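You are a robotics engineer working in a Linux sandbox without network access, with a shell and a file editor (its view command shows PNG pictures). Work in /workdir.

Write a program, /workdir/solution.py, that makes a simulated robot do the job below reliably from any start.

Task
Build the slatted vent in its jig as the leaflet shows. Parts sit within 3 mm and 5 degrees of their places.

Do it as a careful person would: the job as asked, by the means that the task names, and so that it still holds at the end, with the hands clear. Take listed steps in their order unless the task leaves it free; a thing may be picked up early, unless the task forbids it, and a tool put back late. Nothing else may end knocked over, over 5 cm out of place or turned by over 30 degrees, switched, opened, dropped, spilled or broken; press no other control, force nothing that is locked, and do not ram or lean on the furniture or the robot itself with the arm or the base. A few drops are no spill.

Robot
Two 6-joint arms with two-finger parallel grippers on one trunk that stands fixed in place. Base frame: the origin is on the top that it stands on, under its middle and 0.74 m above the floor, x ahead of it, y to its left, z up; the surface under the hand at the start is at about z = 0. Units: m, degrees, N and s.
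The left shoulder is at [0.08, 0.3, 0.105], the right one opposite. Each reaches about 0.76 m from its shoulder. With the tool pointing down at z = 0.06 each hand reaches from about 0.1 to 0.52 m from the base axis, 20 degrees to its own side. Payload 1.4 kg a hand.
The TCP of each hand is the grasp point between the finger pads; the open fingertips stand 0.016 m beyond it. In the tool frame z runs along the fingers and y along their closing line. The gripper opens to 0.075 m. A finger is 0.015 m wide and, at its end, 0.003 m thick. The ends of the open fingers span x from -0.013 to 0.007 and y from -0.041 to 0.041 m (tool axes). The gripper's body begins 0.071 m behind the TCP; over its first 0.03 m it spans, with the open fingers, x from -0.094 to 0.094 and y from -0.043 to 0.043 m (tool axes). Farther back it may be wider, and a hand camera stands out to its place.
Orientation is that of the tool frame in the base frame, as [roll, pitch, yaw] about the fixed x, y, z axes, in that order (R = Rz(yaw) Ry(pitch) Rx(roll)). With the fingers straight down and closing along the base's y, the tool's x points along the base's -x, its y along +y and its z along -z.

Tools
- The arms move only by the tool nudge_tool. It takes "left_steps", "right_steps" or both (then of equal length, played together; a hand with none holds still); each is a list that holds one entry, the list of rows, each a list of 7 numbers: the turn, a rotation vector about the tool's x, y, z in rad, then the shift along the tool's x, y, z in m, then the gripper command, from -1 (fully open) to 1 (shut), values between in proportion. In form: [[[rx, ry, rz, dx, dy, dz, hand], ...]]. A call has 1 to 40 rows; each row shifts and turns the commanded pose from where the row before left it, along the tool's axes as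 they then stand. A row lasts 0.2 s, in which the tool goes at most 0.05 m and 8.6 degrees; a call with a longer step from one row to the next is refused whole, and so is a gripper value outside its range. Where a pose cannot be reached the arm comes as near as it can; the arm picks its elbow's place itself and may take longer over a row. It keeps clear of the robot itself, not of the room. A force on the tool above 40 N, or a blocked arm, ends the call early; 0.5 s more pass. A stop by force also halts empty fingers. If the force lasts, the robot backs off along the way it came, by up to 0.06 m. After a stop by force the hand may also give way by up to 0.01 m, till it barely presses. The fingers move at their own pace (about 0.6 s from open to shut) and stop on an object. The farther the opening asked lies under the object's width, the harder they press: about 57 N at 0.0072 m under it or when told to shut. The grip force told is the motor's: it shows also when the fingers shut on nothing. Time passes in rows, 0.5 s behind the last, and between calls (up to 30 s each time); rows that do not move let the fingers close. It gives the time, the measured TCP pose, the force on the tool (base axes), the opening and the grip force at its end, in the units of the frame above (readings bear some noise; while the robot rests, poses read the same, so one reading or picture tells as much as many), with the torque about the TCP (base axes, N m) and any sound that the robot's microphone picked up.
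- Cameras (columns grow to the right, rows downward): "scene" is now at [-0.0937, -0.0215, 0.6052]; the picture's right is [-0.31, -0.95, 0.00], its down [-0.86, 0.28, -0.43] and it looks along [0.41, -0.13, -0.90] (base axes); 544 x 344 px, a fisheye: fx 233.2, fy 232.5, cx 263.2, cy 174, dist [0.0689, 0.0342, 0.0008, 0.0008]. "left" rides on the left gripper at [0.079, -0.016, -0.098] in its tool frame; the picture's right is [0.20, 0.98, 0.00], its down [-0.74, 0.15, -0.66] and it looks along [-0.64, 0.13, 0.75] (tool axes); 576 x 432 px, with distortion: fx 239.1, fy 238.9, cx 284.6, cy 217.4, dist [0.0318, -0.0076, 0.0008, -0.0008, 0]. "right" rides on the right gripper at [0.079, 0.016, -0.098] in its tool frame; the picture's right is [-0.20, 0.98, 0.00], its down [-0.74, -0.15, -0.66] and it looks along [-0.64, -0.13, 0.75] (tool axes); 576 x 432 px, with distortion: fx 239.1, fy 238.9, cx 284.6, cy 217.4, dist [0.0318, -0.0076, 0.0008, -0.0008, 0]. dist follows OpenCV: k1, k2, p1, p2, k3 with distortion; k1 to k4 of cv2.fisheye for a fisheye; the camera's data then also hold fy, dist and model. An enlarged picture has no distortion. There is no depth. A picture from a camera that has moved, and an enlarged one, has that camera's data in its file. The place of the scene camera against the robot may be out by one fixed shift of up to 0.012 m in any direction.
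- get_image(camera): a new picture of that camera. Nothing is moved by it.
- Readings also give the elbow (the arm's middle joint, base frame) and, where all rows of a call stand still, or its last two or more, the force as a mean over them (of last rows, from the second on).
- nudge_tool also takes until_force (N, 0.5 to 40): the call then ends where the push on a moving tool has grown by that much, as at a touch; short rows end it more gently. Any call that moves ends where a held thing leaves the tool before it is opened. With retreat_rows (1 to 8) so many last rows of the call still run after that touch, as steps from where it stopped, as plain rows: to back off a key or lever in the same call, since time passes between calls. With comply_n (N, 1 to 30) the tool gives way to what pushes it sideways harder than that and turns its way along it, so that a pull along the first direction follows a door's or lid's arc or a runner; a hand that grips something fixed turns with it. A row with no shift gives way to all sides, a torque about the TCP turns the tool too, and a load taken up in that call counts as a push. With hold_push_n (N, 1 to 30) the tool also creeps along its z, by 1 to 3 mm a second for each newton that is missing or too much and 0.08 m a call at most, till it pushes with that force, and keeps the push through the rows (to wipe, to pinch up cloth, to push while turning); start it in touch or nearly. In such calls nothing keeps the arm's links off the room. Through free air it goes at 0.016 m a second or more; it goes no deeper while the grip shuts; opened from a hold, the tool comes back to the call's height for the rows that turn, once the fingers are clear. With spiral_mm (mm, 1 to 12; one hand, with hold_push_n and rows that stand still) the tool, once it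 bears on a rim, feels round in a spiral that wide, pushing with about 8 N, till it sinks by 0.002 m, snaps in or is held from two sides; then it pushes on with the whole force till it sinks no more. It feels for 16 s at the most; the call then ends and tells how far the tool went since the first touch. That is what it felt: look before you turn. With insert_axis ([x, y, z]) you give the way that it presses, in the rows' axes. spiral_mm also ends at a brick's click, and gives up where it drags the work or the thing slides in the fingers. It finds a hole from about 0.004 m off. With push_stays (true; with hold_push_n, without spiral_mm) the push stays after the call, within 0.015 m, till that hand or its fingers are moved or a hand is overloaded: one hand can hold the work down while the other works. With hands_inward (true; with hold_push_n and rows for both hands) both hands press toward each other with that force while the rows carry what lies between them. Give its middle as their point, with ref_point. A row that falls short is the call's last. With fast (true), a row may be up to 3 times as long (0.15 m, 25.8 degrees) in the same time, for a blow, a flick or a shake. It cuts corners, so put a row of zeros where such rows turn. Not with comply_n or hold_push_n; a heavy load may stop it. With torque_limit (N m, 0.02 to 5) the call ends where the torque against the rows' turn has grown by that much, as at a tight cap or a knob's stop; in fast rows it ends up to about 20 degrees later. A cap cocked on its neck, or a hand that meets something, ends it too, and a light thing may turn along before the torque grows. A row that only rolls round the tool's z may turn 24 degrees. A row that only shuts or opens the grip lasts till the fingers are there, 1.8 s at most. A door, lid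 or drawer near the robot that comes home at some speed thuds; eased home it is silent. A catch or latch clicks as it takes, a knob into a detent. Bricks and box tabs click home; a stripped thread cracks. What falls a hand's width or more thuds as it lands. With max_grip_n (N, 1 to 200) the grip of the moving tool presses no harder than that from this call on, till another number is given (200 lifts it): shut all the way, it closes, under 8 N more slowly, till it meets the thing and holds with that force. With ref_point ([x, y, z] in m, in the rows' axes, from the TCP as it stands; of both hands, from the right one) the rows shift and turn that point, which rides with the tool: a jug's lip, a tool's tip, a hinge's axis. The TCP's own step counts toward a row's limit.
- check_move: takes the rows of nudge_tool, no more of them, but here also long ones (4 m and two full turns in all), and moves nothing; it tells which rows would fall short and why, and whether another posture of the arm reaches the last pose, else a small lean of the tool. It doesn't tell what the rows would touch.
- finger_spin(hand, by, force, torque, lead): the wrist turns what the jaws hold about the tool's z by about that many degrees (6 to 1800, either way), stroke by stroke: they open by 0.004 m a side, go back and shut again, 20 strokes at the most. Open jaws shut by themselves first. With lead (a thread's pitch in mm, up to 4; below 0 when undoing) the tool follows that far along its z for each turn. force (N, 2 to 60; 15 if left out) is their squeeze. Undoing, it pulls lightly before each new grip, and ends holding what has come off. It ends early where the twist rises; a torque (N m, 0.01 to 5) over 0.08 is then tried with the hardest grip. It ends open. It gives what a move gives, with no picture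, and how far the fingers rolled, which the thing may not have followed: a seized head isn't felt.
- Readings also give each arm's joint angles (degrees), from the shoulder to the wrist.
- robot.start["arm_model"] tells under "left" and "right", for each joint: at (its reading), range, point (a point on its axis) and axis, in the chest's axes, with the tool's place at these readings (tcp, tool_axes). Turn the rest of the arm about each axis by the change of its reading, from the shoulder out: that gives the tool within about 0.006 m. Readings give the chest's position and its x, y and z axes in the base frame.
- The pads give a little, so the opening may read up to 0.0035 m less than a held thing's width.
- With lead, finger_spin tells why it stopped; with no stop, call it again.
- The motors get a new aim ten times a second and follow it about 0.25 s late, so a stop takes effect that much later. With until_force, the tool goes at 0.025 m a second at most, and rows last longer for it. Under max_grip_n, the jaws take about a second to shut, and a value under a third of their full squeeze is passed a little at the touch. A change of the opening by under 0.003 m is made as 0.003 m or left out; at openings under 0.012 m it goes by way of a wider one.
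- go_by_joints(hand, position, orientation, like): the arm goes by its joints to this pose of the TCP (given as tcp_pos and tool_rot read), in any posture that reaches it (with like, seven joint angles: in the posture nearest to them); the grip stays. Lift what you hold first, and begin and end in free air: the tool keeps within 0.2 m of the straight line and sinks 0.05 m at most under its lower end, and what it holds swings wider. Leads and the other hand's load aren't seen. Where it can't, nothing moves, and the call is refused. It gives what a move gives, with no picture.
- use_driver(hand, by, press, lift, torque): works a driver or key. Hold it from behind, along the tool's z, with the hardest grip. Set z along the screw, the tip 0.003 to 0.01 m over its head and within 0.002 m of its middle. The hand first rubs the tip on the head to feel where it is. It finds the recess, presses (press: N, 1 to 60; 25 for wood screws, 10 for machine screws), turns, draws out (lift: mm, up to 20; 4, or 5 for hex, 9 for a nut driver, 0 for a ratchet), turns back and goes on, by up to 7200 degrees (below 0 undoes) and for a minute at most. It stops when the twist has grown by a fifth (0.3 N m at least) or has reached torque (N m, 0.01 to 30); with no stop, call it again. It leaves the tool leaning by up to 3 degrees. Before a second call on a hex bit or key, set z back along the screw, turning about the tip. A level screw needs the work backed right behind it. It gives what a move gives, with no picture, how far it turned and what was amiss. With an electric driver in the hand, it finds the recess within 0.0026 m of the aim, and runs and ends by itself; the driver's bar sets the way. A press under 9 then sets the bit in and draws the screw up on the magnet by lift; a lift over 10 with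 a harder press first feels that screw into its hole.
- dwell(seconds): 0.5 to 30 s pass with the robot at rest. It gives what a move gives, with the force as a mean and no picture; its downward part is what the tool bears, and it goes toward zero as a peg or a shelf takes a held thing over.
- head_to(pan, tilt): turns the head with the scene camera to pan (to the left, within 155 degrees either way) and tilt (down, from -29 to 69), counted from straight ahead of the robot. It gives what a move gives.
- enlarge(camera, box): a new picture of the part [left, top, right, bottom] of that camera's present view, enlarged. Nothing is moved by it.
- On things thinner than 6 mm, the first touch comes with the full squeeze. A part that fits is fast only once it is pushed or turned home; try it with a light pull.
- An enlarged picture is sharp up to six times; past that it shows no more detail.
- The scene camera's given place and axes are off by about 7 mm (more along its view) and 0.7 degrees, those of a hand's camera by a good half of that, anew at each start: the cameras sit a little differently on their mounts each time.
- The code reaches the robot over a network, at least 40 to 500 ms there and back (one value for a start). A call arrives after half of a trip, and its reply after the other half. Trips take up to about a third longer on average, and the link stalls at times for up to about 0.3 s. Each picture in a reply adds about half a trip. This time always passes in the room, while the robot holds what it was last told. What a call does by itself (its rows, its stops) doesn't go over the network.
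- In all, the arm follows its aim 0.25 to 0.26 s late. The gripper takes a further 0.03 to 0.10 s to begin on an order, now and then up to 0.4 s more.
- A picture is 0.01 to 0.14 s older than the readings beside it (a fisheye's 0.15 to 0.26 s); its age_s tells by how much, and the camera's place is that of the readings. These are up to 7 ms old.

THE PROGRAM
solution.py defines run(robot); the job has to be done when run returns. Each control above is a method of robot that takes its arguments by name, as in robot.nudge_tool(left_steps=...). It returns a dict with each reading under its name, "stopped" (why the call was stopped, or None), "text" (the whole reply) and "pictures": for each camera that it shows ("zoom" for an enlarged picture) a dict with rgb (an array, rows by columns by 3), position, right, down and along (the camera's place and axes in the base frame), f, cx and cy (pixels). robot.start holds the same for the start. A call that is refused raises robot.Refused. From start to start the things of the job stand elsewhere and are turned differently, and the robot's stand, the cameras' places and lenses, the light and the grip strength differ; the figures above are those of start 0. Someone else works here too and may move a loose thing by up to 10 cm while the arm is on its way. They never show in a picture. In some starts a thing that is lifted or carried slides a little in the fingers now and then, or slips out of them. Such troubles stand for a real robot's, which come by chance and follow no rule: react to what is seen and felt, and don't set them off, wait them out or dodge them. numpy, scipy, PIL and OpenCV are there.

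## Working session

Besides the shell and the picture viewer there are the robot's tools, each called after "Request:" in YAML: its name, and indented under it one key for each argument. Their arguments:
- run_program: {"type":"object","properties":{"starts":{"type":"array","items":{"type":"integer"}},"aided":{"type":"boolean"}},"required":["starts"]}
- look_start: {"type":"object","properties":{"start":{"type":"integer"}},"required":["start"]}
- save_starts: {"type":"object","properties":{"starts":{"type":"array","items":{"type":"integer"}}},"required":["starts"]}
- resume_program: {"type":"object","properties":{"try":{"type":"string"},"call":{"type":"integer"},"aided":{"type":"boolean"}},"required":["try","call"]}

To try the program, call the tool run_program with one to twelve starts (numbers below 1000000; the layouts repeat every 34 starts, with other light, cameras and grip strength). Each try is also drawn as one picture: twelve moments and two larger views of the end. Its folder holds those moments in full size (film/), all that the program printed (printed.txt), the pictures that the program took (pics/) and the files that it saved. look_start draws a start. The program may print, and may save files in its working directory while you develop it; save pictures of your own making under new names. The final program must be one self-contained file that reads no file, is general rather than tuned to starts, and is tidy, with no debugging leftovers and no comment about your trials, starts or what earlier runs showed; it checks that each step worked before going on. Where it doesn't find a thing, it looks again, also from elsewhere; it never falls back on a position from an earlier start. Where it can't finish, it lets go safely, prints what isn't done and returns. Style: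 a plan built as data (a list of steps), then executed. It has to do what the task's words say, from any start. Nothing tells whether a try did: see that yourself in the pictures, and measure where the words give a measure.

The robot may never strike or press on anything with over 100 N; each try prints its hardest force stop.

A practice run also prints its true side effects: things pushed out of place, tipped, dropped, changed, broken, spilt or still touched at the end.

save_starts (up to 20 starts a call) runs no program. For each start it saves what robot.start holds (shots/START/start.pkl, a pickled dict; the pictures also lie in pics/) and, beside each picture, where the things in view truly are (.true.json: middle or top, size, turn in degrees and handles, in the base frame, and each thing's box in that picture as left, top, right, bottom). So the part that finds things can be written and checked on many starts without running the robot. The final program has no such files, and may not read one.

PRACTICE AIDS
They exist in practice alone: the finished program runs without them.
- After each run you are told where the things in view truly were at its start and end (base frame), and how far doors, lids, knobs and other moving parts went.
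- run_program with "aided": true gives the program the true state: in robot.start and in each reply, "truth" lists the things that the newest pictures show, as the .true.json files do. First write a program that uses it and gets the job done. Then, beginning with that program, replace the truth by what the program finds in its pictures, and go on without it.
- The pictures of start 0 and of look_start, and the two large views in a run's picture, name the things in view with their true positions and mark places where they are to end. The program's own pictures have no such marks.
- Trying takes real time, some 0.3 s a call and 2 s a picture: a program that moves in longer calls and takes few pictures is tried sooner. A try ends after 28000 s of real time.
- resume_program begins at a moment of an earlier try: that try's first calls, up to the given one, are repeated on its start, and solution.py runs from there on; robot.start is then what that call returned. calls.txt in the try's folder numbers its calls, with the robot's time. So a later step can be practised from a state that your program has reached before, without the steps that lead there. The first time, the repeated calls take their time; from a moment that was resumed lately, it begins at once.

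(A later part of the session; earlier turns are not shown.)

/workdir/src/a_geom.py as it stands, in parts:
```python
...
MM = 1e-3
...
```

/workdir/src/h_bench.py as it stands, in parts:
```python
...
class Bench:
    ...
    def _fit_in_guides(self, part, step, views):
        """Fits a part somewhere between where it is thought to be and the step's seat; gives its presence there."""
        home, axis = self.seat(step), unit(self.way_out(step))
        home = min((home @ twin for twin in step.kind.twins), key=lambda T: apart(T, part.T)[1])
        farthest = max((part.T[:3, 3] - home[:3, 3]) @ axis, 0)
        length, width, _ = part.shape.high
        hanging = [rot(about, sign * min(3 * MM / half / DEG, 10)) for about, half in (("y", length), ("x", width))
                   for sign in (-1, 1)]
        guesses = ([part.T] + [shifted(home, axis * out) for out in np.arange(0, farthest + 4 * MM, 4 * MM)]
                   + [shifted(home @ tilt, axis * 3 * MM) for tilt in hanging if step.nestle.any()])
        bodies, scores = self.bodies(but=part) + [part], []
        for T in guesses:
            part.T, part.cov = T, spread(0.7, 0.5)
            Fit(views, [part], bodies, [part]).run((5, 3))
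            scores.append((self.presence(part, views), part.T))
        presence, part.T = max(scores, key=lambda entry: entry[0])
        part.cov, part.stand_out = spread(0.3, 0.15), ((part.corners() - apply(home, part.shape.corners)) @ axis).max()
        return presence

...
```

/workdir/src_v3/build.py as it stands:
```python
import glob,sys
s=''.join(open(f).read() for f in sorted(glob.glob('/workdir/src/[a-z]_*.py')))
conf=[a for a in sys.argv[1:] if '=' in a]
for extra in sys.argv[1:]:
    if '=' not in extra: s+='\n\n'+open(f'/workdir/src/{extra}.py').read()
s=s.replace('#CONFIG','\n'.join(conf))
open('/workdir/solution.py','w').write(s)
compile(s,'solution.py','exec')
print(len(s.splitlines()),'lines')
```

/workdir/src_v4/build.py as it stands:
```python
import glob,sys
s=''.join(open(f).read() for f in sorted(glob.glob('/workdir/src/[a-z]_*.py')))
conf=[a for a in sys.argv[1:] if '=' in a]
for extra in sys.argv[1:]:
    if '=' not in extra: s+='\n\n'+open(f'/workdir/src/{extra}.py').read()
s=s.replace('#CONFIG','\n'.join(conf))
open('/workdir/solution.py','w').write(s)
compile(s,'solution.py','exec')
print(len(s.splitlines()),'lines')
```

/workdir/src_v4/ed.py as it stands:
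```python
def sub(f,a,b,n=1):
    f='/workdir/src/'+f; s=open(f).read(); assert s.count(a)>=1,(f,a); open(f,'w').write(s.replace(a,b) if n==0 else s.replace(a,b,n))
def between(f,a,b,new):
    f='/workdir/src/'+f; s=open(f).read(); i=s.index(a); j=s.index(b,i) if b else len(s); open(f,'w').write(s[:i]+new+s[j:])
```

View /workdir/pics/m.png

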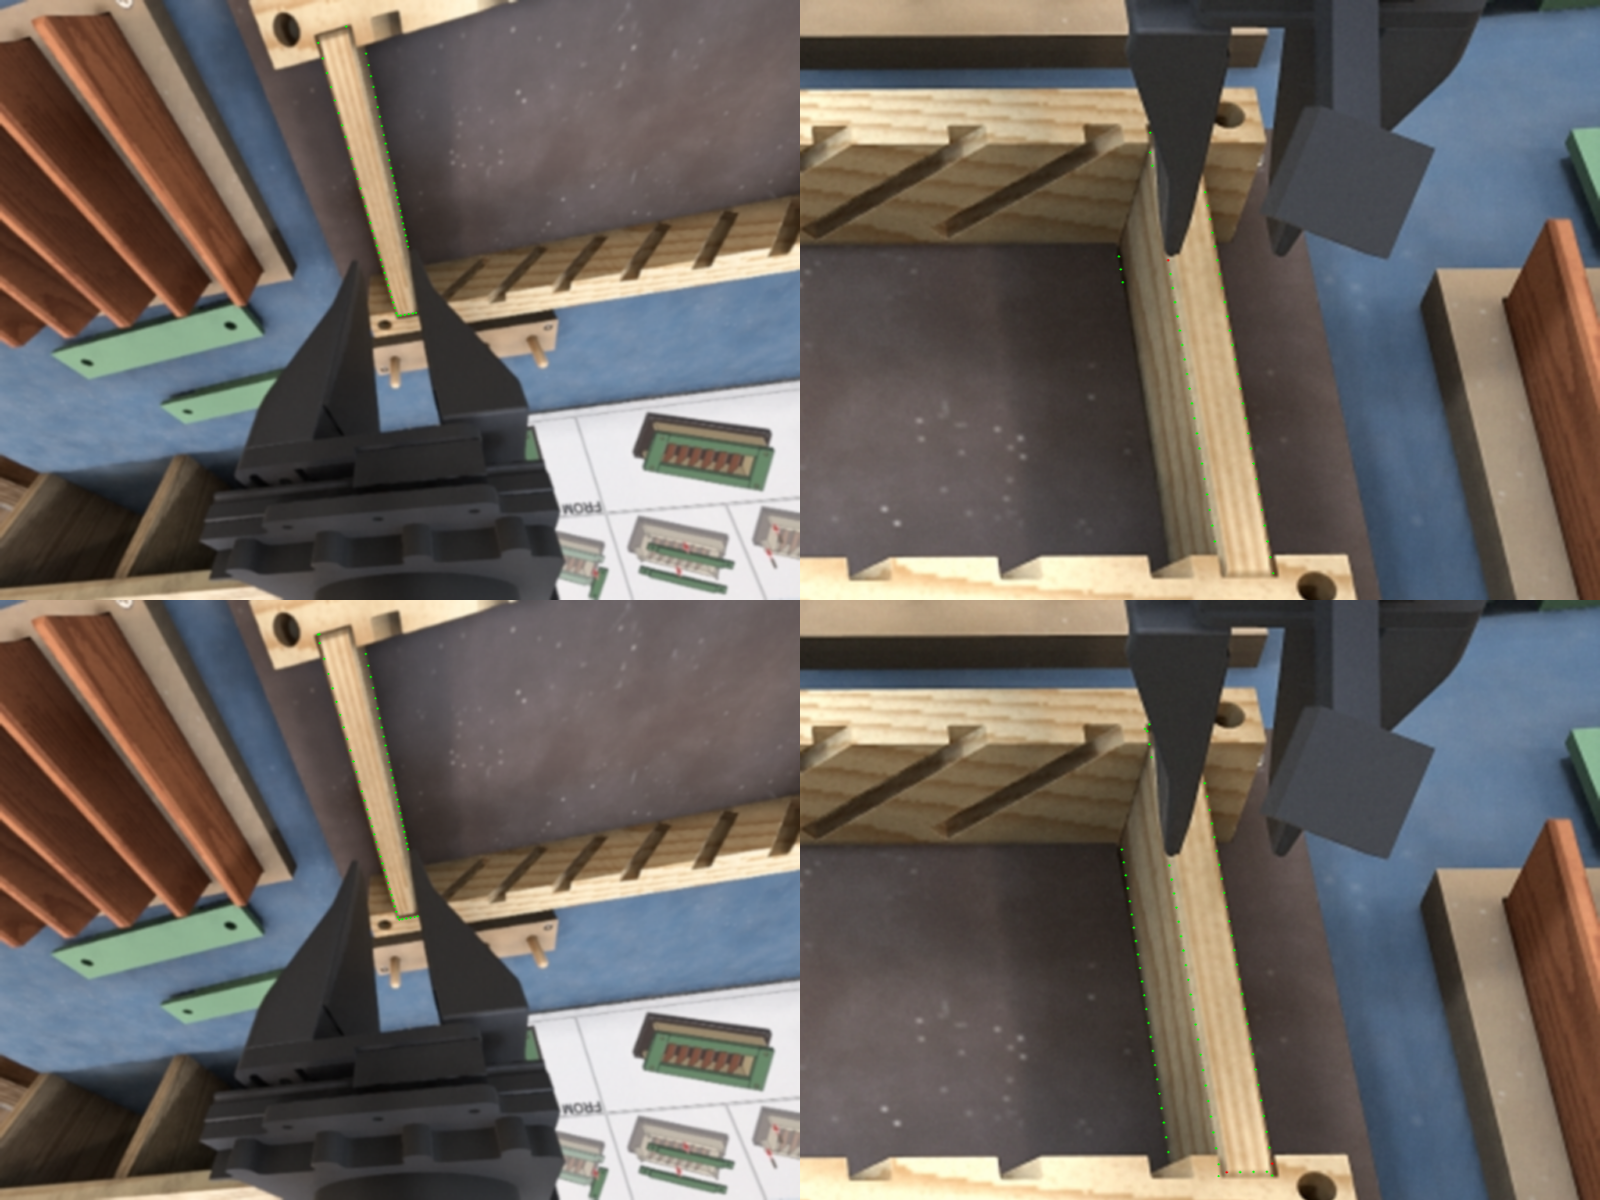

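```bash
cd /workdir && python3 - <<'E'
exec(open('/workdir/src/ed.py').read())
sub('h_bench.py','np.arange(0, farthest + 4 * MM, 4 * MM)','np.arange(0, farthest + 2 * MM, 4 * MM)')
E
python3 src/build.py debug && time python3 src/sim0.py 0 5 2>&1 | tail -50 | cut -c1-200
```

```text
2541 lines
0 0 4s l(312,0,60|0.3)>l0.0 l0.5 l0.0 r2.7 r0.0 r0.0 r0.0 r0.0 r0.0 r3.7:s30 r1.4 r2.0 r0.0 r0.0 l1.3 l1.6 r2.5 r0.9
5 0 2s l0.4 l0.5 l0.3 l2.2 r0.4 r0.0 r0.0 r0.0 r0.0 r3.7:s30 r1.4 r2.0 r0.0 r0.0 l1.3 l1.6 r2.5 r0.9
real	0m5.928s
user	0m6.176s
sys	0m0.126s
```

Request:
run_program:
  starts: [34,35,36,37,38,39,40,41,42,43,44,45]
  aided: true

```text
start 34: the program ran to its end; ended at 1309 s after 742 calls; force stops 0; side effects: none; picture: runs/022_start34/film.png
truly, at the start (base frame, m): near jamb middle [0.288, 0.21, 0.023], turned 179.0 degrees; end board middle [0.436, 0.107, 0.023], turned -4.0 degrees; long facing middle [0.365, 0.322, 0.006], turned 0.0 degrees; short facing middle [0.428, -0.404, 0.006], turned -2.0 degrees; far jamb middle [0.324, 0.273, 0.023], turned -2.0 degrees; end board middle [0.526, 0.012, 0.023], turned -13.0 degrees; long facing middle [0.383, 0.402, 0.006], turned -3.0 degrees; short facing middle [0.525, -0.328, 0.006], turned -163.0 degrees; cedar slat middle [0.288, -0.217, 0.028], turned -90.0 degrees; cedar slat middle [0.288, -0.255, 0.028], turned -90.0 degrees; cedar slat middle [0.288, -0.293, 0.028], turned -90.0 degrees; cedar slat middle [0.288, -0.331, 0.028], turned -90.0 degrees; cedar slat middle [0.288, -0.369, 0.028], turned -90.0 degrees; cedar slat middle [0.288, -0.407, 0.028], turned -90.0 degrees; dowel middle [0.465, -0.073, 0.022], turned -90.0 degrees; dowel middle [0.465, -0.111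, 0.022], turned -90.0 degrees
truly, at the end (base frame, m): near jamb middle [0.243, 0.0, 0.035], turned -90.0 degrees; end board middle [0.312, 0.122, 0.035], turned 90.0 degrees; long facing middle [0.381, 0.0, 0.064], turned -90.0 degrees; short facing middle [0.311, -0.137, 0.064], turned 90.0 degrees; far jamb middle [0.381, 0.0, 0.035], turned -90.0 degrees; end board middle [0.312, -0.122, 0.035], turned -90.0 degrees; long facing middle [0.242, 0.0, 0.064], turned -90.0 degrees; short facing middle [0.313, 0.137, 0.064], turned -90.0 degrees; cedar slat middle [0.311, 0.085, 0.038], turned -90.0 degrees; cedar slat middle [0.311, 0.051, 0.038], turned -90.0 degrees; cedar slat middle [0.311, 0.017, 0.038], turned -90.0 degrees; cedar slat middle [0.311, -0.017, 0.038], turned -90.0 degrees; cedar slat middle [0.311, -0.051, 0.038], turned -90.0 degrees; cedar slat middle [0.312, -0.085, 0.038], turned -90.0 degrees; dowel middle [0.243, 0.137, 0.055], turned -11.0 degrees; dowel middle [0.381, 0.136, 0.055], turned -101.0 degrees
The vent is built.

start 35: the program ran to its end; ended at 1271 s after 712 calls; force stops 0; side effects: none; picture: runs/022_start35/film.png
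truly, at the start (base frame, m): near jamb middle [0.328, 0.212, 0.023], turned -3.0 degrees; end board middle [0.444, 0.111, 0.023], turned 162.0 degrees; long facing middle [0.355, 0.315, 0.006], turned 177.0 degrees; short facing middle [0.418, -0.492, 0.006], turned 159.0 degrees; far jamb middle [0.338, 0.264, 0.023], turned 0.0 degrees; end board middle [0.514, 0.005, 0.023], turned -177.0 degrees; long facing middle [0.245, 0.476, 0.006], turned 158.0 degrees; short facing middle [0.551, -0.35, 0.006], turned 162.0 degrees; cedar slat middle [0.288, -0.217, 0.028], turned -90.0 degrees; cedar slat middle [0.288, -0.255, 0.028], turned -90.0 degrees; cedar slat middle [0.288, -0.293, 0.028], turned -90.0 degrees; cedar slat middle [0.288, -0.331, 0.028], turned -90.0 degrees; cedar slat middle [0.288, -0.369, 0.028], turned -90.0 degrees; cedar slat middle [0.288, -0.407, 0.028], turned -90.0 degrees; dowel middle [0.465, -0.035, 0.022], turned -90.0 degrees; dowel middle [0.465, -0.073, 0.022], turned -90.0 degrees
truly, at the end (base frame, m): near jamb middle [0.243, 0.0, 0.035], turned -90.0 degrees; end board middle [0.312, 0.122, 0.035], turned 90.0 degrees; long facing middle [0.242, 0.0, 0.064], turned 90.0 degrees; short facing middle [0.418, -0.492, 0.006], turned 159.0 degrees; far jamb middle [0.381, 0.0, 0.035], turned -90.0 degrees; end board middle [0.312, -0.122, 0.035], turned -90.0 degrees; long facing middle [0.245, 0.476, 0.006], turned 158.0 degrees; short facing middle [0.551, -0.35, 0.006], turned 162.0 degrees; cedar slat middle [0.311, 0.084, 0.038], turned -90.0 degrees; cedar slat middle [0.311, 0.05, 0.038], turned -90.0 degrees; cedar slat middle [0.311, 0.016, 0.038], turned -90.0 degrees; cedar slat middle [0.311, -0.018, 0.038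], turned -90.0 degrees; cedar slat middle [0.311, -0.052, 0.038], turned -90.0 degrees; cedar slat middle [0.312, -0.086, 0.038], turned -90.0 degrees; dowel middle [0.242, -0.137, 0.055], turned -77.0 degrees
Setback: a part has been moved.
Setback: no hand can bring the far long facing to its place.
Setback: no hand can bring the far long facing to its place.
Setback: no hand can bring the far long facing to its place.
Setback: no hand can bring the far long facing to its place.
Setback: no hand can bring the far long facing to its place.
Setback: no hand can bring the far long facing to its place.
Setback: no hand can bring the far long facing to its place.
Setback: no hand can bring the far long facing to its place.
Setback: no hand can bring the far long facing to its place.
Setback: no hand can bring the far long facing to its place.
Setback: no hand can bring the far long facing to its place.
Setback: no hand can bring the far long facing to its place.
Setback: no hand can bring the far long facing to its place.
Setback: no hand can bring the far long facing to its place.
Not done: far long facing, left short facing, right short facing.

start 36: the program ran to its end; ended at 1286 s after 786 calls; force stops 0; side effects: none; picture: runs/022_start36/film.png
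truly, at the start (base frame, m): near jamb middle [0.271, 0.1, 0.023], turned 6.0 degrees; end board middle [0.509, -0.248, 0.023], turned 166.0 degrees; long facing middle [0.356, 0.204, 0.006], turned 0.0 degrees; short facing middle [0.461, -0.426, 0.006], turned 13.0 degrees; far jamb middle [0.365, 0.16, 0.023], turned 0.0 degrees; end board middle [0.473, -0.013, 0.023], turned 67.0 degrees; long facing middle [0.365, 0.364, 0.006], turned 36.0 degrees; short facing middle [0.341, -0.597, 0.006], turned -121.0 degrees; cedar slat middle [0.288, -0.317, 0.028], turned -90.0 degrees; cedar slat middle [0.288, -0.355, 0.028], turned -90.0 degrees; cedar slat middle [0.288, -0.393, 0.028], turned -90.0 degrees; cedar slat middle [0.288, -0.431, 0.028], turned -90.0 degrees; cedar slat middle [0.288, -0.469, 0.028], turned -90.0 degrees; cedar slat middle [0.288, -0.507, 0.028], turned -90.0 degrees; dowel middle [0.465, -0.135, 0.022], turned -90.0 degrees; dowel middle [0.465, -0.173, 0.022], turned -90.0 degrees
truly, at the end (base frame, m): near jamb middle [0.243, -0.1, 0.035], turned -90.0 degrees; end board middle [0.312, 0.022, 0.035], turned 90.0 degrees; long facing middle [0.381, -0.1, 0.064], turned -90.0 degrees; short facing middle [0.311, -0.237, 0.064], turned 90.0 degrees; far jamb middle [0.381, -0.1, 0.035], turned -90.0 degrees; end board middle [0.312, -0.222, 0.035], turned 90.0 degrees; long facing middle [0.242, -0.1, 0.064], turned -90.0 degrees; short facing middle [0.311, 0.037, 0.064], turned -90.0 degrees; cedar slat middle [0.311, -0.015, 0.038], turned -90.0 degrees; cedar slat middle [0.311, -0.049, 0.038], turned -90.0 degrees; cedar slat middle [0.311, -0.083, 0.038], turned -90.0 degrees; cedar slat middle [0.311, -0.117, 0.038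], turned -90.0 degrees; cedar slat middle [0.311, -0.151, 0.038], turned -90.0 degrees; cedar slat middle [0.312, -0.185, 0.038], turned -90.0 degrees; dowel middle [0.243, 0.037, 0.055], turned 124.0 degrees; dowel middle [0.381, 0.036, 0.055], turned -46.0 degrees
The vent is built.

start 37: the program ran to its end; ended at 1269 s after 651 calls; force stops 0; side effects: none; picture: runs/022_start37/film.png
truly, at the start (base frame, m): near jamb middle [0.388, 0.215, 0.023], turned -4.0 degrees; end board middle [0.427, 0.108, 0.023], turned -9.0 degrees; long facing middle [0.315, 0.335, 0.006], turned 3.0 degrees; short facing middle [0.429, -0.288, 0.006], turned -1.0 degrees; far jamb middle [0.408, 0.261, 0.023], turned 0.0 degrees; end board middle [0.499, 0.1, 0.023], turned -23.0 degrees; long facing middle [0.226, 0.43, 0.006], turned -180.0 degrees; short facing middle [0.499, -0.32, 0.006], turned 9.0 degrees; cedar slat middle [0.288, -0.217, 0.028], turned -90.0 degrees; cedar slat middle [0.288, -0.255, 0.028], turned -90.0 degrees; cedar slat middle [0.288, -0.293, 0.028], turned -90.0 degrees; cedar slat middle [0.288, -0.331, 0.028], turned -90.0 degrees; cedar slat middle [0.288, -0.369, 0.028], turned -90.0 degrees; cedar slat middle [0.288, -0.407, 0.028], turned -90.0 degrees; dowel middle [0.465, -0.073, 0.022], turned -90.0 degrees; dowel middle [0.465, -0.111, 0.022], turned -90.0 degrees
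truly, at the end (base frame, m): near jamb middle [0.243, 0.0, 0.035], turned -90.0 degrees; end board middle [0.312, 0.122, 0.035], turned -90.0 degrees; long facing middle [0.381, -0.001, 0.064], turned -90.0 degrees; short facing middle [0.312, -0.138, 0.064], turned -90.0 degrees; far jamb middle [0.381, 0.0, 0.035], turned -90.0 degrees; end board middle [0.312, -0.122, 0.035], turned -90.0 degrees; long facing middle [0.242, 0.0, 0.064], turned 90.0 degrees; short facing middle [0.311, 0.136, 0.064], turned 89.0 degrees; cedar slat middle [0.312, 0.085, 0.038], turned -90.0 degrees; cedar slat middle [0.312, 0.051, 0.038], turned -90.0 degrees; cedar slat middle [0.312, 0.017, 0.038], turned -90.0 degrees; cedar slat middle [0.312, -0.017, 0.038], turned -90.0 degrees; cedar slat middle [0.312, -0.051, 0.038], turned -90.0 degrees; cedar slat middle [0.312, -0.085, 0.038], turned -90.0 degrees; dowel middle [0.243, 0.137, 0.055], turned -34.0 degrees; dowel middle [0.381, 0.136, 0.055], turned -101.0 degrees
The vent is built.

start 38: the program ran to its end; ended at 1525 s after 860 calls; force stops 0; side effects: none; picture: runs/022_start38/film.png
truly, at the start (base frame, m): near jamb middle [0.379, 0.114, 0.023], turned -1.0 degrees; end board middle [0.523, -0.263, 0.023], turned -5.0 degrees; long facing middle [0.36, 0.228, 0.006], turned -2.0 degrees; short facing middle [0.41, -0.405, 0.006], turned 2.0 degrees; far jamb middle [0.234, 0.168, 0.023], turned 176.0 degrees; end board middle [0.472, 0.019, 0.023], turned 54.0 degrees; long facing middle [0.395, 0.325, 0.006], turned -13.0 degrees; short facing middle [0.533, -0.467, 0.006], turned 168.0 degrees; cedar slat middle [0.288, -0.317, 0.028], turned -90.0 degrees; cedar slat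 middle [0.288, -0.355, 0.028], turned -90.0 degrees; cedar slat middle [0.288, -0.393, 0.028], turned -90.0 degrees; cedar slat middle [0.288, -0.431, 0.028], turned -90.0 degrees; cedar slat middle [0.288, -0.469, 0.028], turned -90.0 degrees; cedar slat middle [0.288, -0.507, 0.028], turned -90.0 degrees; dowel middle [0.465, -0.135, 0.022], turned -90.0 degrees; dowel middle [0.465, -0.173, 0.022], turned -90.0 degrees
truly, at the end (base frame, m): near jamb middle [0.243, -0.1, 0.035], turned -90.0 degrees; end board middle [0.312, 0.022, 0.035], turned -90.0 degrees; long facing middle [0.381, -0.101, 0.064], turned -90.0 degrees; short facing middle [0.311, 0.037, 0.064], turned -90.0 degrees; far jamb middle [0.381, -0.1, 0.035], turned -90.0 degrees; end board middle [0.312, -0.222, 0.035], turned -90.0 degrees; long facing middle [0.242, -0.1, 0.064], turned -90.0 degrees; short facing middle [0.313, -0.238, 0.064], turned 90.0 degrees; cedar slat middle [0.312, -0.015, 0.038], turned -90.0 degrees; cedar slat middle [0.312, -0.049, 0.038], turned -90.0 degrees; cedar slat middle [0.312, -0.083, 0.038], turned -90.0 degrees; cedar slat middle [0.312, -0.117, 0.038], turned -90.0 degrees; cedar slat middle [0.311, -0.151, 0.038], turned -90.0 degrees; cedar slat middle [0.312, -0.185, 0.038], turned -90.0 degrees; dowel middle [0.243, 0.037, 0.055], turned -34.0 degrees; dowel middle [0.381, 0.036, 0.055], turned -34.0 degrees
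Setback: the long facing is not where it was.
Setback: the right arm was stopped (stopped in row 11 (right hand): the held thing left the tool; the commanded pose is now the measured one).
The vent is built.

start 39: the program ran to its end; ended at 1891 s after 922 calls; force stops 0; side effects: none; picture: runs/022_start39/film.png
truly, at the start (base frame, m): near jamb middle [0.407, 0.198, 0.023], turned -1.0 degrees; end board middle [0.443, 0.086, 0.023], turned -1.0 degrees; long facing middle [0.356, 0.339, 0.006], turned 3.0 degrees; short facing middle [0.412, -0.282, 0.006], turned 3.0 degrees; far jamb middle [0.328, 0.262, 0.023], turned 3.0 degrees; end board middle [0.518, 0.094, 0.023], turned -8.0 degrees; long facing middle [0.25, 0.44, 0.006], turned 168.0 degrees; short facing middle [0.493, -0.349, 0.006], turned -7.0 degrees; cedar slat middle [0.288, -0.217, 0.028], turned -90.0 degrees; cedar slat middle [0.288, -0.255, 0.028], turned -90.0 degrees; cedar slat middle [0.288, -0.293, 0.028], turned -90.0 degrees; cedar slat middle [0.288, -0.331, 0.028], turned -90.0 degrees; cedar slat middle [0.288, -0.369, 0.028], turned -90.0 degrees; cedar slat middle [0.288, -0.407, 0.028], turned -90.0 degrees; dowel middle [0.465, -0.035, 0.022], turned -90.0 degrees; dowel middle [0.465, -0.073, 0.022], turned -90.0 degrees
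truly, at the end (base frame, m): near jamb middle [0.243, 0.0, 0.035], turned -90.0 degrees; end board middle [0.312, 0.122, 0.035], turned 90.0 degrees; long facing middle [0.381, -0.002, 0.064], turned -90.0 degrees; short facing middle [0.311, 0.135, 0.064], turned -90.0 degrees; far jamb middle [0.381, 0.0, 0.035], turned -90.0 degrees; end board middle [0.311, -0.122, 0.035], turned 90.0 degrees; long facing middle [0.242, -0.001, 0.064], turned 90.0 degrees; short facing middle [0.311, -0.138, 0.064], turned -90.0 degrees; cedar slat middle [0.311, 0.085, 0.038], turned -90.0 degrees; cedar slat middle [0.311, 0.051, 0.038], turned -90.0 degrees; cedar slat middle [0.312, 0.017, 0.038], turned -90.0 degrees; cedar slat middle [0.312, -0.017, 0.038], turned -90.0 degrees; cedar slat middle [0.311, -0.051, 0.038], turned -90.0 degrees; cedar slat middle [0.311, -0.085, 0.038], turned -90.0 degrees; dowel middle [0.243, 0.136, 0.055], turned -11.0 degrees; dowel middle [0.381, 0.136, 0.055], turned -101.0 degrees
Setback: the near jamb does not go in.
Setback: the left arm was stopped (stopped in row 6 (left hand): the held thing left the tool; the commanded pose is now the measured one).
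Setback: the left arm was stopped (stopped in row 7 (left hand): the held thing left the tool; the commanded pose is now the measured one).
Setback: the short facing is not where it was.
The vent is built.

start 40: the program ran to its end; ended at 1202 s after 771 calls; force stops 0; side effects: none; picture: runs/022_start40/film.png
truly, at the start (base frame, m): near jamb middle [0.34, 0.142, 0.023], turned -177.0 degrees; end board middle [0.516, 0.024, 0.023], turned 143.0 degrees; long facing middle [0.371, 0.271, 0.006], turned 177.0 degrees; short facing middle [0.416, -0.365, 0.006], turned -1.0 degrees; far jamb middle [0.355, 0.199, 0.023], turned 4.0 degrees; end board middle [0.429, -0.173, 0.023], turned -177.0 degrees; long facing middle [0.379, 0.394, 0.006], turned -5.0 degrees; short facing middle [0.497, -0.398, 0.006], turned 11.0 degrees; cedar slat middle [0.288, -0.267, 0.028], turned -90.0 degrees; cedar slat middle [0.288, -0.305, 0.028], turned -90.0 degrees; cedar slat middle [0.288, -0.343, 0.028], turned -90.0 degrees; cedar slat middle [0.288, -0.381, 0.028], turned -90.0 degrees; cedar slat middle [0.288, -0.419, 0.028], turned -90.0 degrees; cedar slat middle [0.288, -0.457, 0.028], turned -90.0 degrees; dowel middle [0.465, -0.085, 0.022], turned -90.0 degrees; dowel middle [0.465, -0.123, 0.022], turned -90.0 degrees
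truly, at the end (base frame, m): near jamb middle [0.243, -0.05, 0.035], turned -90.0 degrees; end board middle [0.312, -0.172, 0.035], turned 90.0 degrees; long facing middle [0.381, -0.051, 0.064], turned 90.0 degrees; short facing middle [0.311, -0.188, 0.064], turned -90.0 degrees; far jamb middle [0.381, -0.05, 0.035], turned -90.0 degrees; end board middle [0.312, 0.072, 0.035], turned 90.0 degrees; long facing middle [0.242, -0.051, 0.064], turned -90.0 degrees; short facing middle [0.313, 0.086, 0.064], turned 90.0 degrees; cedar slat middle [0.312, 0.034, 0.038], turned -90.0 degrees; cedar slat middle [0.312, 0.0, 0.038], turned -90.0 degrees; cedar slat middle [0.311, -0.034, 0.038], turned -90.0 degrees; cedar slat middle [0.311, -0.068, 0.038], turned -90.0 degrees; cedar slat middle [0.312, -0.102, 0.038], turned -90.0 degrees; cedar slat middle [0.312, -0.136, 0.038], turned -90.0 degrees; dowel middle [0.381, 0.086, 0.055], turned -56.0 degrees; dowel middle [0.242, -0.187, 0.055], turned -101.0 degrees
The vent is built.

start 41: the program ran to its end; ended at 1539 s after 749 calls; force stops 0; side effects: none; picture: runs/022_start41/film.png
truly, at the start (base frame, m): near jamb middle [0.392, 0.195, 0.023], turned -5.0 degrees; end board middle [0.451, 0.087, 0.023], turned 1.0 degrees; long facing middle [0.357, 0.317, 0.006], turned -4.0 degrees; far jamb middle [0.307, 0.258, 0.023], turned 3.0 degrees; end board middle [0.517, 0.026, 0.023], turned -171.0 degrees; long facing middle [0.395, 0.493, 0.006], turned -18.0 degrees; short facing middle [0.504, -0.287, 0.006], turned -160.0 degrees; cedar slat middle [0.288, -0.217, 0.028], turned -90.0 degrees; cedar slat middle [0.288, -0.255, 0.028], turned -90.0 degrees; cedar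 slat middle [0.288, -0.293, 0.028], turned -90.0 degrees; cedar slat middle [0.288, -0.331, 0.028], turned -90.0 degrees; cedar slat middle [0.288, -0.369, 0.028], turned -90.0 degrees; cedar slat middle [0.288, -0.407, 0.028], turned -90.0 degrees; dowel middle [0.465, -0.035, 0.022], turned -90.0 degrees; dowel middle [0.465, -0.073, 0.022], turned -90.0 degrees; dowel middle [0.465, -0.111, 0.022], turned -90.0 degrees
truly, at the end (base frame, m): near jamb middle [0.243, 0.0, 0.035], turned -90.0 degrees; end board middle [0.312, 0.122, 0.035], turned 90.0 degrees; long facing middle [0.38, 0.0, 0.064], turned -90.0 degrees; short facing middle [0.312, -0.137, 0.064], turned 90.0 degrees; far jamb middle [0.381, 0.0, 0.035], turned -90.0 degrees; end board middle [0.312, -0.122, 0.035], turned -90.0 degrees; long facing middle [0.242, 0.001, 0.064], turned -90.0 degrees; short facing middle [0.311, 0.137, 0.064], turned -91.0 degrees; cedar slat middle [0.312, 0.085, 0.038], turned -90.0 degrees; cedar slat middle [0.312, 0.051, 0.038], turned -90.0 degrees; cedar slat middle [0.312, 0.017, 0.038], turned -90.0 degrees; cedar slat middle [0.312, -0.017, 0.038], turned -90.0 degrees; cedar slat middle [0.311, -0.051, 0.038], turned -90.0 degrees; cedar slat middle [0.311, -0.085, 0.038], turned -90.0 degrees; dowel middle [0.381, 0.136, 0.055], turned -33.0 degrees; dowel middle [0.243, 0.137, 0.055], turned -11.0 degrees
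The vent is built.

start 42: the program ran to its end; ended at 1148 s after 736 calls; force stops 0; side effects: none; picture: runs/022_start42/film.png
truly, at the start (base frame, m): near jamb middle [0.297, 0.205, 0.023], turned -3.0 degrees; end board middle [0.449, 0.094, 0.023], turned 9.0 degrees; long facing middle [0.441, 0.326, 0.006], turned 2.0 degrees; short facing middle [0.41, -0.514, 0.006], turned 67.0 degrees; far jamb middle [0.368, 0.257, 0.023], turned -3.0 degrees; end board middle [0.496, 0.148, 0.023], turned 5.0 degrees; long facing middle [0.29, 0.472, 0.006], turned 13.0 degrees; short facing middle [0.532, -0.27, 0.006], turned -9.0 degrees; cedar slat middle [0.288, -0.217, 0.028], turned -90.0 degrees; cedar slat middle [0.288, -0.255, 0.028], turned -90.0 degrees; cedar slat middle [0.288, -0.293, 0.028], turned -90.0 degrees; cedar slat middle [0.288, -0.331, 0.028], turned -90.0 degrees; cedar slat middle [0.288, -0.369, 0.028], turned -90.0 degrees; cedar slat middle [0.288, -0.407, 0.028], turned -90.0 degrees; dowel middle [0.465, -0.073, 0.022], turned -90.0 degrees; dowel middle [0.465, -0.111, 0.022], turned -90.0 degrees
truly, at the end (base frame, m): near jamb middle [0.243, 0.0, 0.035], turned -90.0 degrees; end board middle [0.312, -0.122, 0.035], turned 90.0 degrees; long facing middle [0.381, -0.001, 0.064], turned -90.0 degrees; short facing middle [0.311, -0.137, 0.064], turned 90.0 degrees; far jamb middle [0.381, 0.0, 0.035], turned -90.0 degrees; end board middle [0.312, 0.122, 0.035], turned -90.0 degrees; long facing middle [0.242, 0.0, 0.064], turned -90.0 degrees; short facing middle [0.311, 0.136, 0.064], turned -90.0 degrees; cedar slat middle [0.311, 0.084, 0.038], turned -90.0 degrees; cedar slat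 middle [0.311, 0.05, 0.038], turned -90.0 degrees; cedar slat middle [0.311, 0.016, 0.038], turned -90.0 degrees; cedar slat middle [0.311, -0.018, 0.038], turned -90.0 degrees; cedar slat middle [0.311, -0.052, 0.038], turned -90.0 degrees; cedar slat middle [0.312, -0.086, 0.038], turned -90.0 degrees; dowel middle [0.242, 0.136, 0.055], turned -48.0 degrees; dowel middle [0.381, 0.136, 0.055], turned -101.0 degrees
The vent is built.

start 43: the program ran to its end; ended at 1335 s after 727 calls; force stops 0; side effects: none; picture: runs/022_start43/film.png
truly, at the start (base frame, m): near jamb middle [0.344, 0.207, 0.023], turned -1.0 degrees; end board middle [0.443, 0.096, 0.023], turned 8.0 degrees; long facing middle [0.39, 0.32, 0.006], turned 5.0 degrees; short facing middle [0.458, -0.34, 0.006], turned -168.0 degrees; far jamb middle [0.391, 0.249, 0.023], turned 2.0 degrees; end board middle [0.539, 0.038, 0.023], turned 6.0 degrees; long facing middle [0.282, 0.402, 0.006], turned -7.0 degrees; short facing middle [0.511, -0.141, 0.006], turned 174.0 degrees; cedar slat middle [0.288, -0.217, 0.028], turned -90.0 degrees; cedar slat middle [0.288, -0.255, 0.028], turned -90.0 degrees; cedar slat middle [0.288, -0.293, 0.028], turned -90.0 degrees; cedar slat middle [0.288, -0.331, 0.028], turned -90.0 degrees; cedar slat middle [0.288, -0.369, 0.028], turned -90.0 degrees; cedar slat middle [0.288, -0.407, 0.028], turned -90.0 degrees; dowel middle [0.465, -0.073, 0.022], turned -90.0 degrees; dowel middle [0.465, -0.111, 0.022], turned -90.0 degrees
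truly, at the end (base frame, m): near jamb middle [0.243, 0.0, 0.035], turned -90.0 degrees; end board middle [0.311, 0.122, 0.035], turned 90.0 degrees; long facing middle [0.381, 0.0, 0.064], turned -90.0 degrees; short facing middle [0.312, 0.136, 0.064], turned -90.0 degrees; far jamb middle [0.381, 0.0, 0.035], turned -90.0 degrees; end board middle [0.312, -0.122, 0.035], turned 90.0 degrees; long facing middle [0.242, -0.001, 0.064], turned -90.0 degrees; short facing middle [0.311, -0.138, 0.064], turned -90.0 degrees; cedar slat middle [0.311, 0.085, 0.038], turned -90.0 degrees; cedar slat middle [0.311, 0.051, 0.038], turned -90.0 degrees; cedar slat middle [0.311, 0.017, 0.038], turned -90.0 degrees; cedar slat middle [0.311, -0.017, 0.038], turned -90.0 degrees; cedar slat middle [0.311, -0.051, 0.038], turned -90.0 degrees; cedar slat middle [0.312, -0.085, 0.038], turned -90.0 degrees; dowel middle [0.243, 0.137, 0.055], turned -11.0 degrees; dowel middle [0.381, 0.136, 0.055], turned -103.0 degrees
The vent is built.

start 44: the program ran to its end; ended at 1136 s after 665 calls; force stops 0; side effects: none; picture: runs/022_start44/film.png
truly, at the start (base frame, m): near jamb middle [0.295, 0.173, 0.023], turned -4.0 degrees; end board middle [0.448, 0.064, 0.023], turned -30.0 degrees; long facing middle [0.391, 0.285, 0.006], turned 4.0 degrees; short facing middle [0.404, -0.384, 0.006], turned -175.0 degrees; far jamb middle [0.287, 0.229, 0.023], turned 0.0 degrees; end board middle [0.54, -0.153, 0.023], turned 2.0 degrees; long facing middle [0.302, 0.415, 0.006], turned 166.0 degrees; short facing middle [0.491, -0.35, 0.006], turned 6.0 degrees; cedar slat middle [0.288, -0.267, 0.028], turned -90.0 degrees; cedar slat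 middle [0.288, -0.305, 0.028], turned -90.0 degrees; cedar slat middle [0.288, -0.343, 0.028], turned -90.0 degrees; cedar slat middle [0.288, -0.381, 0.028], turned -90.0 degrees; cedar slat middle [0.288, -0.419, 0.028], turned -90.0 degrees; cedar slat middle [0.288, -0.457, 0.028], turned -90.0 degrees; dowel middle [0.465, -0.085, 0.022], turned -90.0 degrees; dowel middle [0.465, -0.123, 0.022], turned -90.0 degrees
truly, at the end (base frame, m): near jamb middle [0.243, -0.05, 0.035], turned -90.0 degrees; end board middle [0.311, 0.072, 0.035], turned -90.0 degrees; long facing middle [0.381, -0.05, 0.064], turned -90.0 degrees; short facing middle [0.311, -0.188, 0.064], turned -90.0 degrees; far jamb middle [0.381, -0.05, 0.035], turned -90.0 degrees; end board middle [0.311, -0.172, 0.035], turned 90.0 degrees; long facing middle [0.242, -0.05, 0.064], turned 90.0 degrees; short facing middle [0.313, 0.087, 0.064], turned 90.0 degrees; cedar slat middle [0.311, 0.035, 0.038], turned -90.0 degrees; cedar slat middle [0.311, 0.001, 0.038], turned -90.0 degrees; cedar slat middle [0.311, -0.033, 0.038], turned -90.0 degrees; cedar slat middle [0.312, -0.067, 0.038], turned -90.0 degrees; cedar slat middle [0.311, -0.101, 0.038], turned -90.0 degrees; cedar slat middle [0.311, -0.135, 0.038], turned -90.0 degrees; dowel middle [0.381, 0.086, 0.055], turned -56.0 degrees; dowel middle [0.243, -0.187, 0.055], turned -101.0 degrees
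The vent is built.

start 45: the program ran to its end; ended at 1548 s after 850 calls; force stops 0; side effects: none; picture: runs/022_start45/film.png
truly, at the start (base frame, m): near jamb middle [0.312, 0.204, 0.023], turned -10.0 degrees; end board middle [0.539, 0.028, 0.023], turned -179.0 degrees; long facing middle [0.376, 0.321, 0.006], turned -3.0 degrees; short facing middle [0.407, -0.34, 0.006], turned -1.0 degrees; far jamb middle [0.381, 0.263, 0.023], turned 0.0 degrees; end board middle [0.5, 0.142, 0.023], turned -4.0 degrees; long facing middle [0.359, 0.415, 0.006], turned -10.0 degrees; short facing middle [0.54, -0.382, 0.006], turned 3.0 degrees; cedar slat middle [0.288, -0.217, 0.028], turned -90.0 degrees; cedar slat middle [0.288, -0.255, 0.028], turned -90.0 degrees; cedar slat middle [0.288, -0.293, 0.028], turned -90.0 degrees; cedar slat middle [0.288, -0.331, 0.028], turned -90.0 degrees; cedar slat middle [0.288, -0.369, 0.028], turned -90.0 degrees; cedar slat middle [0.288, -0.407, 0.028], turned -90.0 degrees; dowel middle [0.465, -0.073, 0.022], turned -90.0 degrees; dowel middle [0.465, -0.111, 0.022], turned -90.0 degrees
truly, at the end (base frame, m): near jamb middle [0.243, 0.0, 0.035], turned -90.0 degrees; end board middle [0.311, -0.122, 0.035], turned -90.0 degrees; long facing middle [0.381, 0.0, 0.064], turned -90.0 degrees; short facing middle [0.312, 0.137, 0.064], turned -90.0 degrees; far jamb middle [0.381, 0.0, 0.035], turned -90.0 degrees; end board middle [0.311, 0.122, 0.035], turned -90.0 degrees; long facing middle [0.242, -0.001, 0.064], turned -90.0 degrees; short facing middle [0.311, -0.138, 0.064], turned -90.0 degrees; cedar slat middle [0.311, 0.084, 0.038], turned -90.0 degrees; cedar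 slat middle [0.311, 0.05, 0.038], turned -90.0 degrees; cedar slat middle [0.311, 0.016, 0.038], turned -90.0 degrees; cedar slat middle [0.311, -0.018, 0.038], turned -90.0 degrees; cedar slat middle [0.311, -0.052, 0.038], turned -90.0 degrees; cedar slat middle [0.311, -0.086, 0.038], turned -90.0 degrees; dowel middle [0.381, 0.136, 0.055], turned -86.0 degrees; dowel middle [0.243, 0.136, 0.055], turned -11.0 degrees
Setback: the short facing is not where it was.
The vent is built.
```

```bash
cd /workdir && ./ev 022 | cut -c1-600; grep -n "STEP far long" -A40 runs/022_start35/log.txt | cut -c1-260 | head -70
```

```text
022_start34 742 1309 END real 1559s [near jamb@32 e2 f7 w1 45:SET_DOWN] [slat 2@281 300:DRIFT]
022_start35 712 1270 END real 1611s [far jamb@67 slid4/1] [left B@108 124:DRIFT] [slat 2@223 slid3/1] [slat 5@327 slid1/2] [far right D@528 530:a part has been moved] [near long F@572 slid3/0] [far long F@609 609:no hand can bring the far long facing to its place]
022_start36 786 1286 END real 1608s [slat 4@314 e1 f4 w2 slid2/0] [slat 5@352 e1 f4 w2] [near left D@428 436:DRIFT] [near right D@505 515:DRIFT out4.1 538:PUSH] [right short F@708 e2 f5 w2]
022_start37 651 1269 END real 1426s [near right D@414 e1 f4 w2]
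022_start38 860 1525 END real 1740s [far jamb@80 95:DRIFT] [right B@162 166:DRIFT] [slat 6@379 slid1/2] [near left D@413 430:DRIFT] [far left D@442 e2 f4 w3] [far right D@557 595:DRIFT] [near long F@596 602:the long facing is not where it was slid0/2] [right short F@749 e2 f9 w0 760:the right arm was stopped (stopped in row 11 (right hand): t 785:SET_DOWN slid0/2]
022_start39 922 1890 END real 1827s [near jamb@32 e6 f15 w8 slid1/2 158:the near jamb does not go in 160:SET_DOWN] [right B@292 e1 f4 w2] [far left D@591 608:DRIFT] [far right D@658 e1 f3 w2] [near long F@708 718:the left arm was stopped (stopped in row 6 (left hand): the  743:the left arm was stopped (stopped in row 7 (left hand): the  slid17/2 slid18/1] [left short F@831 837:the short facing is not where it was]
022_start40 771 1202 END real 1576s [far jamb@65 99:DRIFT] [slat 4@295 e2 f6 w2] [near right D@490 500:DRIFT] [near long F@575 600:DRIFT] [far long F@609 625:DRIFT slid17/1 slid18/1] [left short F@655 671:DRIFT slid1/3]
022_start41 749 1539 END real 1621s [near jamb@32 e1 f4 w2] [left B@112 out2.3] [right B@158 170:DRIFT] [slat 5@347 slid4/2 slid4/1] [near left D@417 e1 f10 w3 slid1/4 slid2/4] [far left D@493 514:DRIFT] [near right D@534 538:DRIFT] [far right D@563 565:DRIFT] [left short F@668 690:DRIFT]
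022_start42 736 1148 END real 1477s [near jamb@32 e2 f6 w4]
022_start43 727 1335 END real 1607s [near jamb@32 e2 f7 w3] [right B@150 152:DRIFT] [far left D@411 e1 f10 w4 slid3/1] [left short F@629 636:DRIFT] [right short F@664 664:PUSH]
022_start44 665 1136 END real 1410s [near jamb@32 47:DRIFT] [far jamb@67 81:DRIFT slid6/2] [left B@103 105:DRIFT] [right B@141 slid3/1] [near right D@424 slid0/2 slid2/2] [near long F@486 500:DRIFT] [far long F@528 549:DRIFT]
022_start45 850 1548 END real 1710s [near jamb@32 e4 f10 w6 45:DRIFT] [far jamb@145 159:DRIFT] [left B@190 194:DRIFT] [right B@228 230:DRIFT] [slat 3@346 356:DRIFT] [near left D@483 503:DRIFT] [near right D@569 573:DRIFT] [far right D@613 615:DRIFT] [near long F@655 670:DRIFT] [far long F@691 706:DRIFT] [left short F@718 e2 f8 w1 722:DRIFT] [right short F@801 804:DRIFT 806:the short facing is not where it was 819:DRIFT]
619: 609  1097 ==== STEP far long facing real 1291s
620- 609  1097 SETBACK no hand can bring the far long facing to its place
621- 609  1097 RECOVER
622- 611  1105  opening 46.0 -> 46.0 F[-0.  0.  0.]
623- 612  1107  opening 18.1 -> 17.5 F[-0.  0.  0.]
624- 614  1116  go l n 4 miss [-0.07 -1.05  0.23  0.02 -0.07  0.13]
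625- 615  1116  SEARCH
626- 619  1116   SURVEY missing {} jig [316.95   1.18] []
627- 619  1116 SETBACK no hand can bring the far long facing to its place
628- 619  1116 RECOVER
629- 620  1133  opening 46.0 -> 46.0 F[ 0.  0. -0.]
630- 621  1134  opening 18.1 -> 17.5 F[-0.  0.  0.]
631- 622  1134  SEARCH
632- 626  1134   SURVEY missing {} jig [316.95   1.18] []
633- 626  1134 SETBACK no hand can bring the far long facing to its place
634- 626  1134 RECOVER
635- 627  1144  opening 46.0 -> 46.0 F[-1.  0. -1.]
636- 628  1146  opening 18.1 -> 17.5 F[1. 1. 0.]
637- 629  1146  SEARCH
638- 633  1146   SURVEY missing {} jig [316.95   1.18] []
639- 633  1146 SETBACK no hand can bring the far long facing to its place
640- 633  1146 RECOVER
641- 634  1155  opening 46.0 -> 46.0 F[0. 0. 1.]
642- 635  1157  opening 18.1 -> 17.5 F[ 0.  0. -0.]
643- 636  1157  SEARCH
644- 640  1157   SURVEY missing {} jig [316.95   1.18] []
645- 640  1157 SETBACK no hand can bring the far long facing to its place
646- 640  1157 RECOVER
647- 641  1166  opening 46.0 -> 46.0 F[ 0. -0.  0.]
648- 642  1168  opening 18.1 -> 17.5 F[-1. -0.  0.]
649- 643  1168  SEARCH
650- 647  1168   SURVEY missing {} jig [316.95   1.18] []
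651- 647  1168 SETBACK no hand can bring the far long facing to its place
652- 647  1168 RECOVER
653- 648  1177  opening 46.0 -> 46.0 F[-1.  1.  0.]
654- 649  1179  opening 18.1 -> 17.5 F[-0.  0. -0.]
655- 650  1179  SEARCH
656- 654  1179   SURVEY missing {} jig [316.95   1.18] []
657- 654  1179 SETBACK no hand can bring the far long facing to its place
658- 654  1179 RECOVER
659- 655  1188  opening 46.0 -> 46.0 F[ 0. -0.  1.]
```

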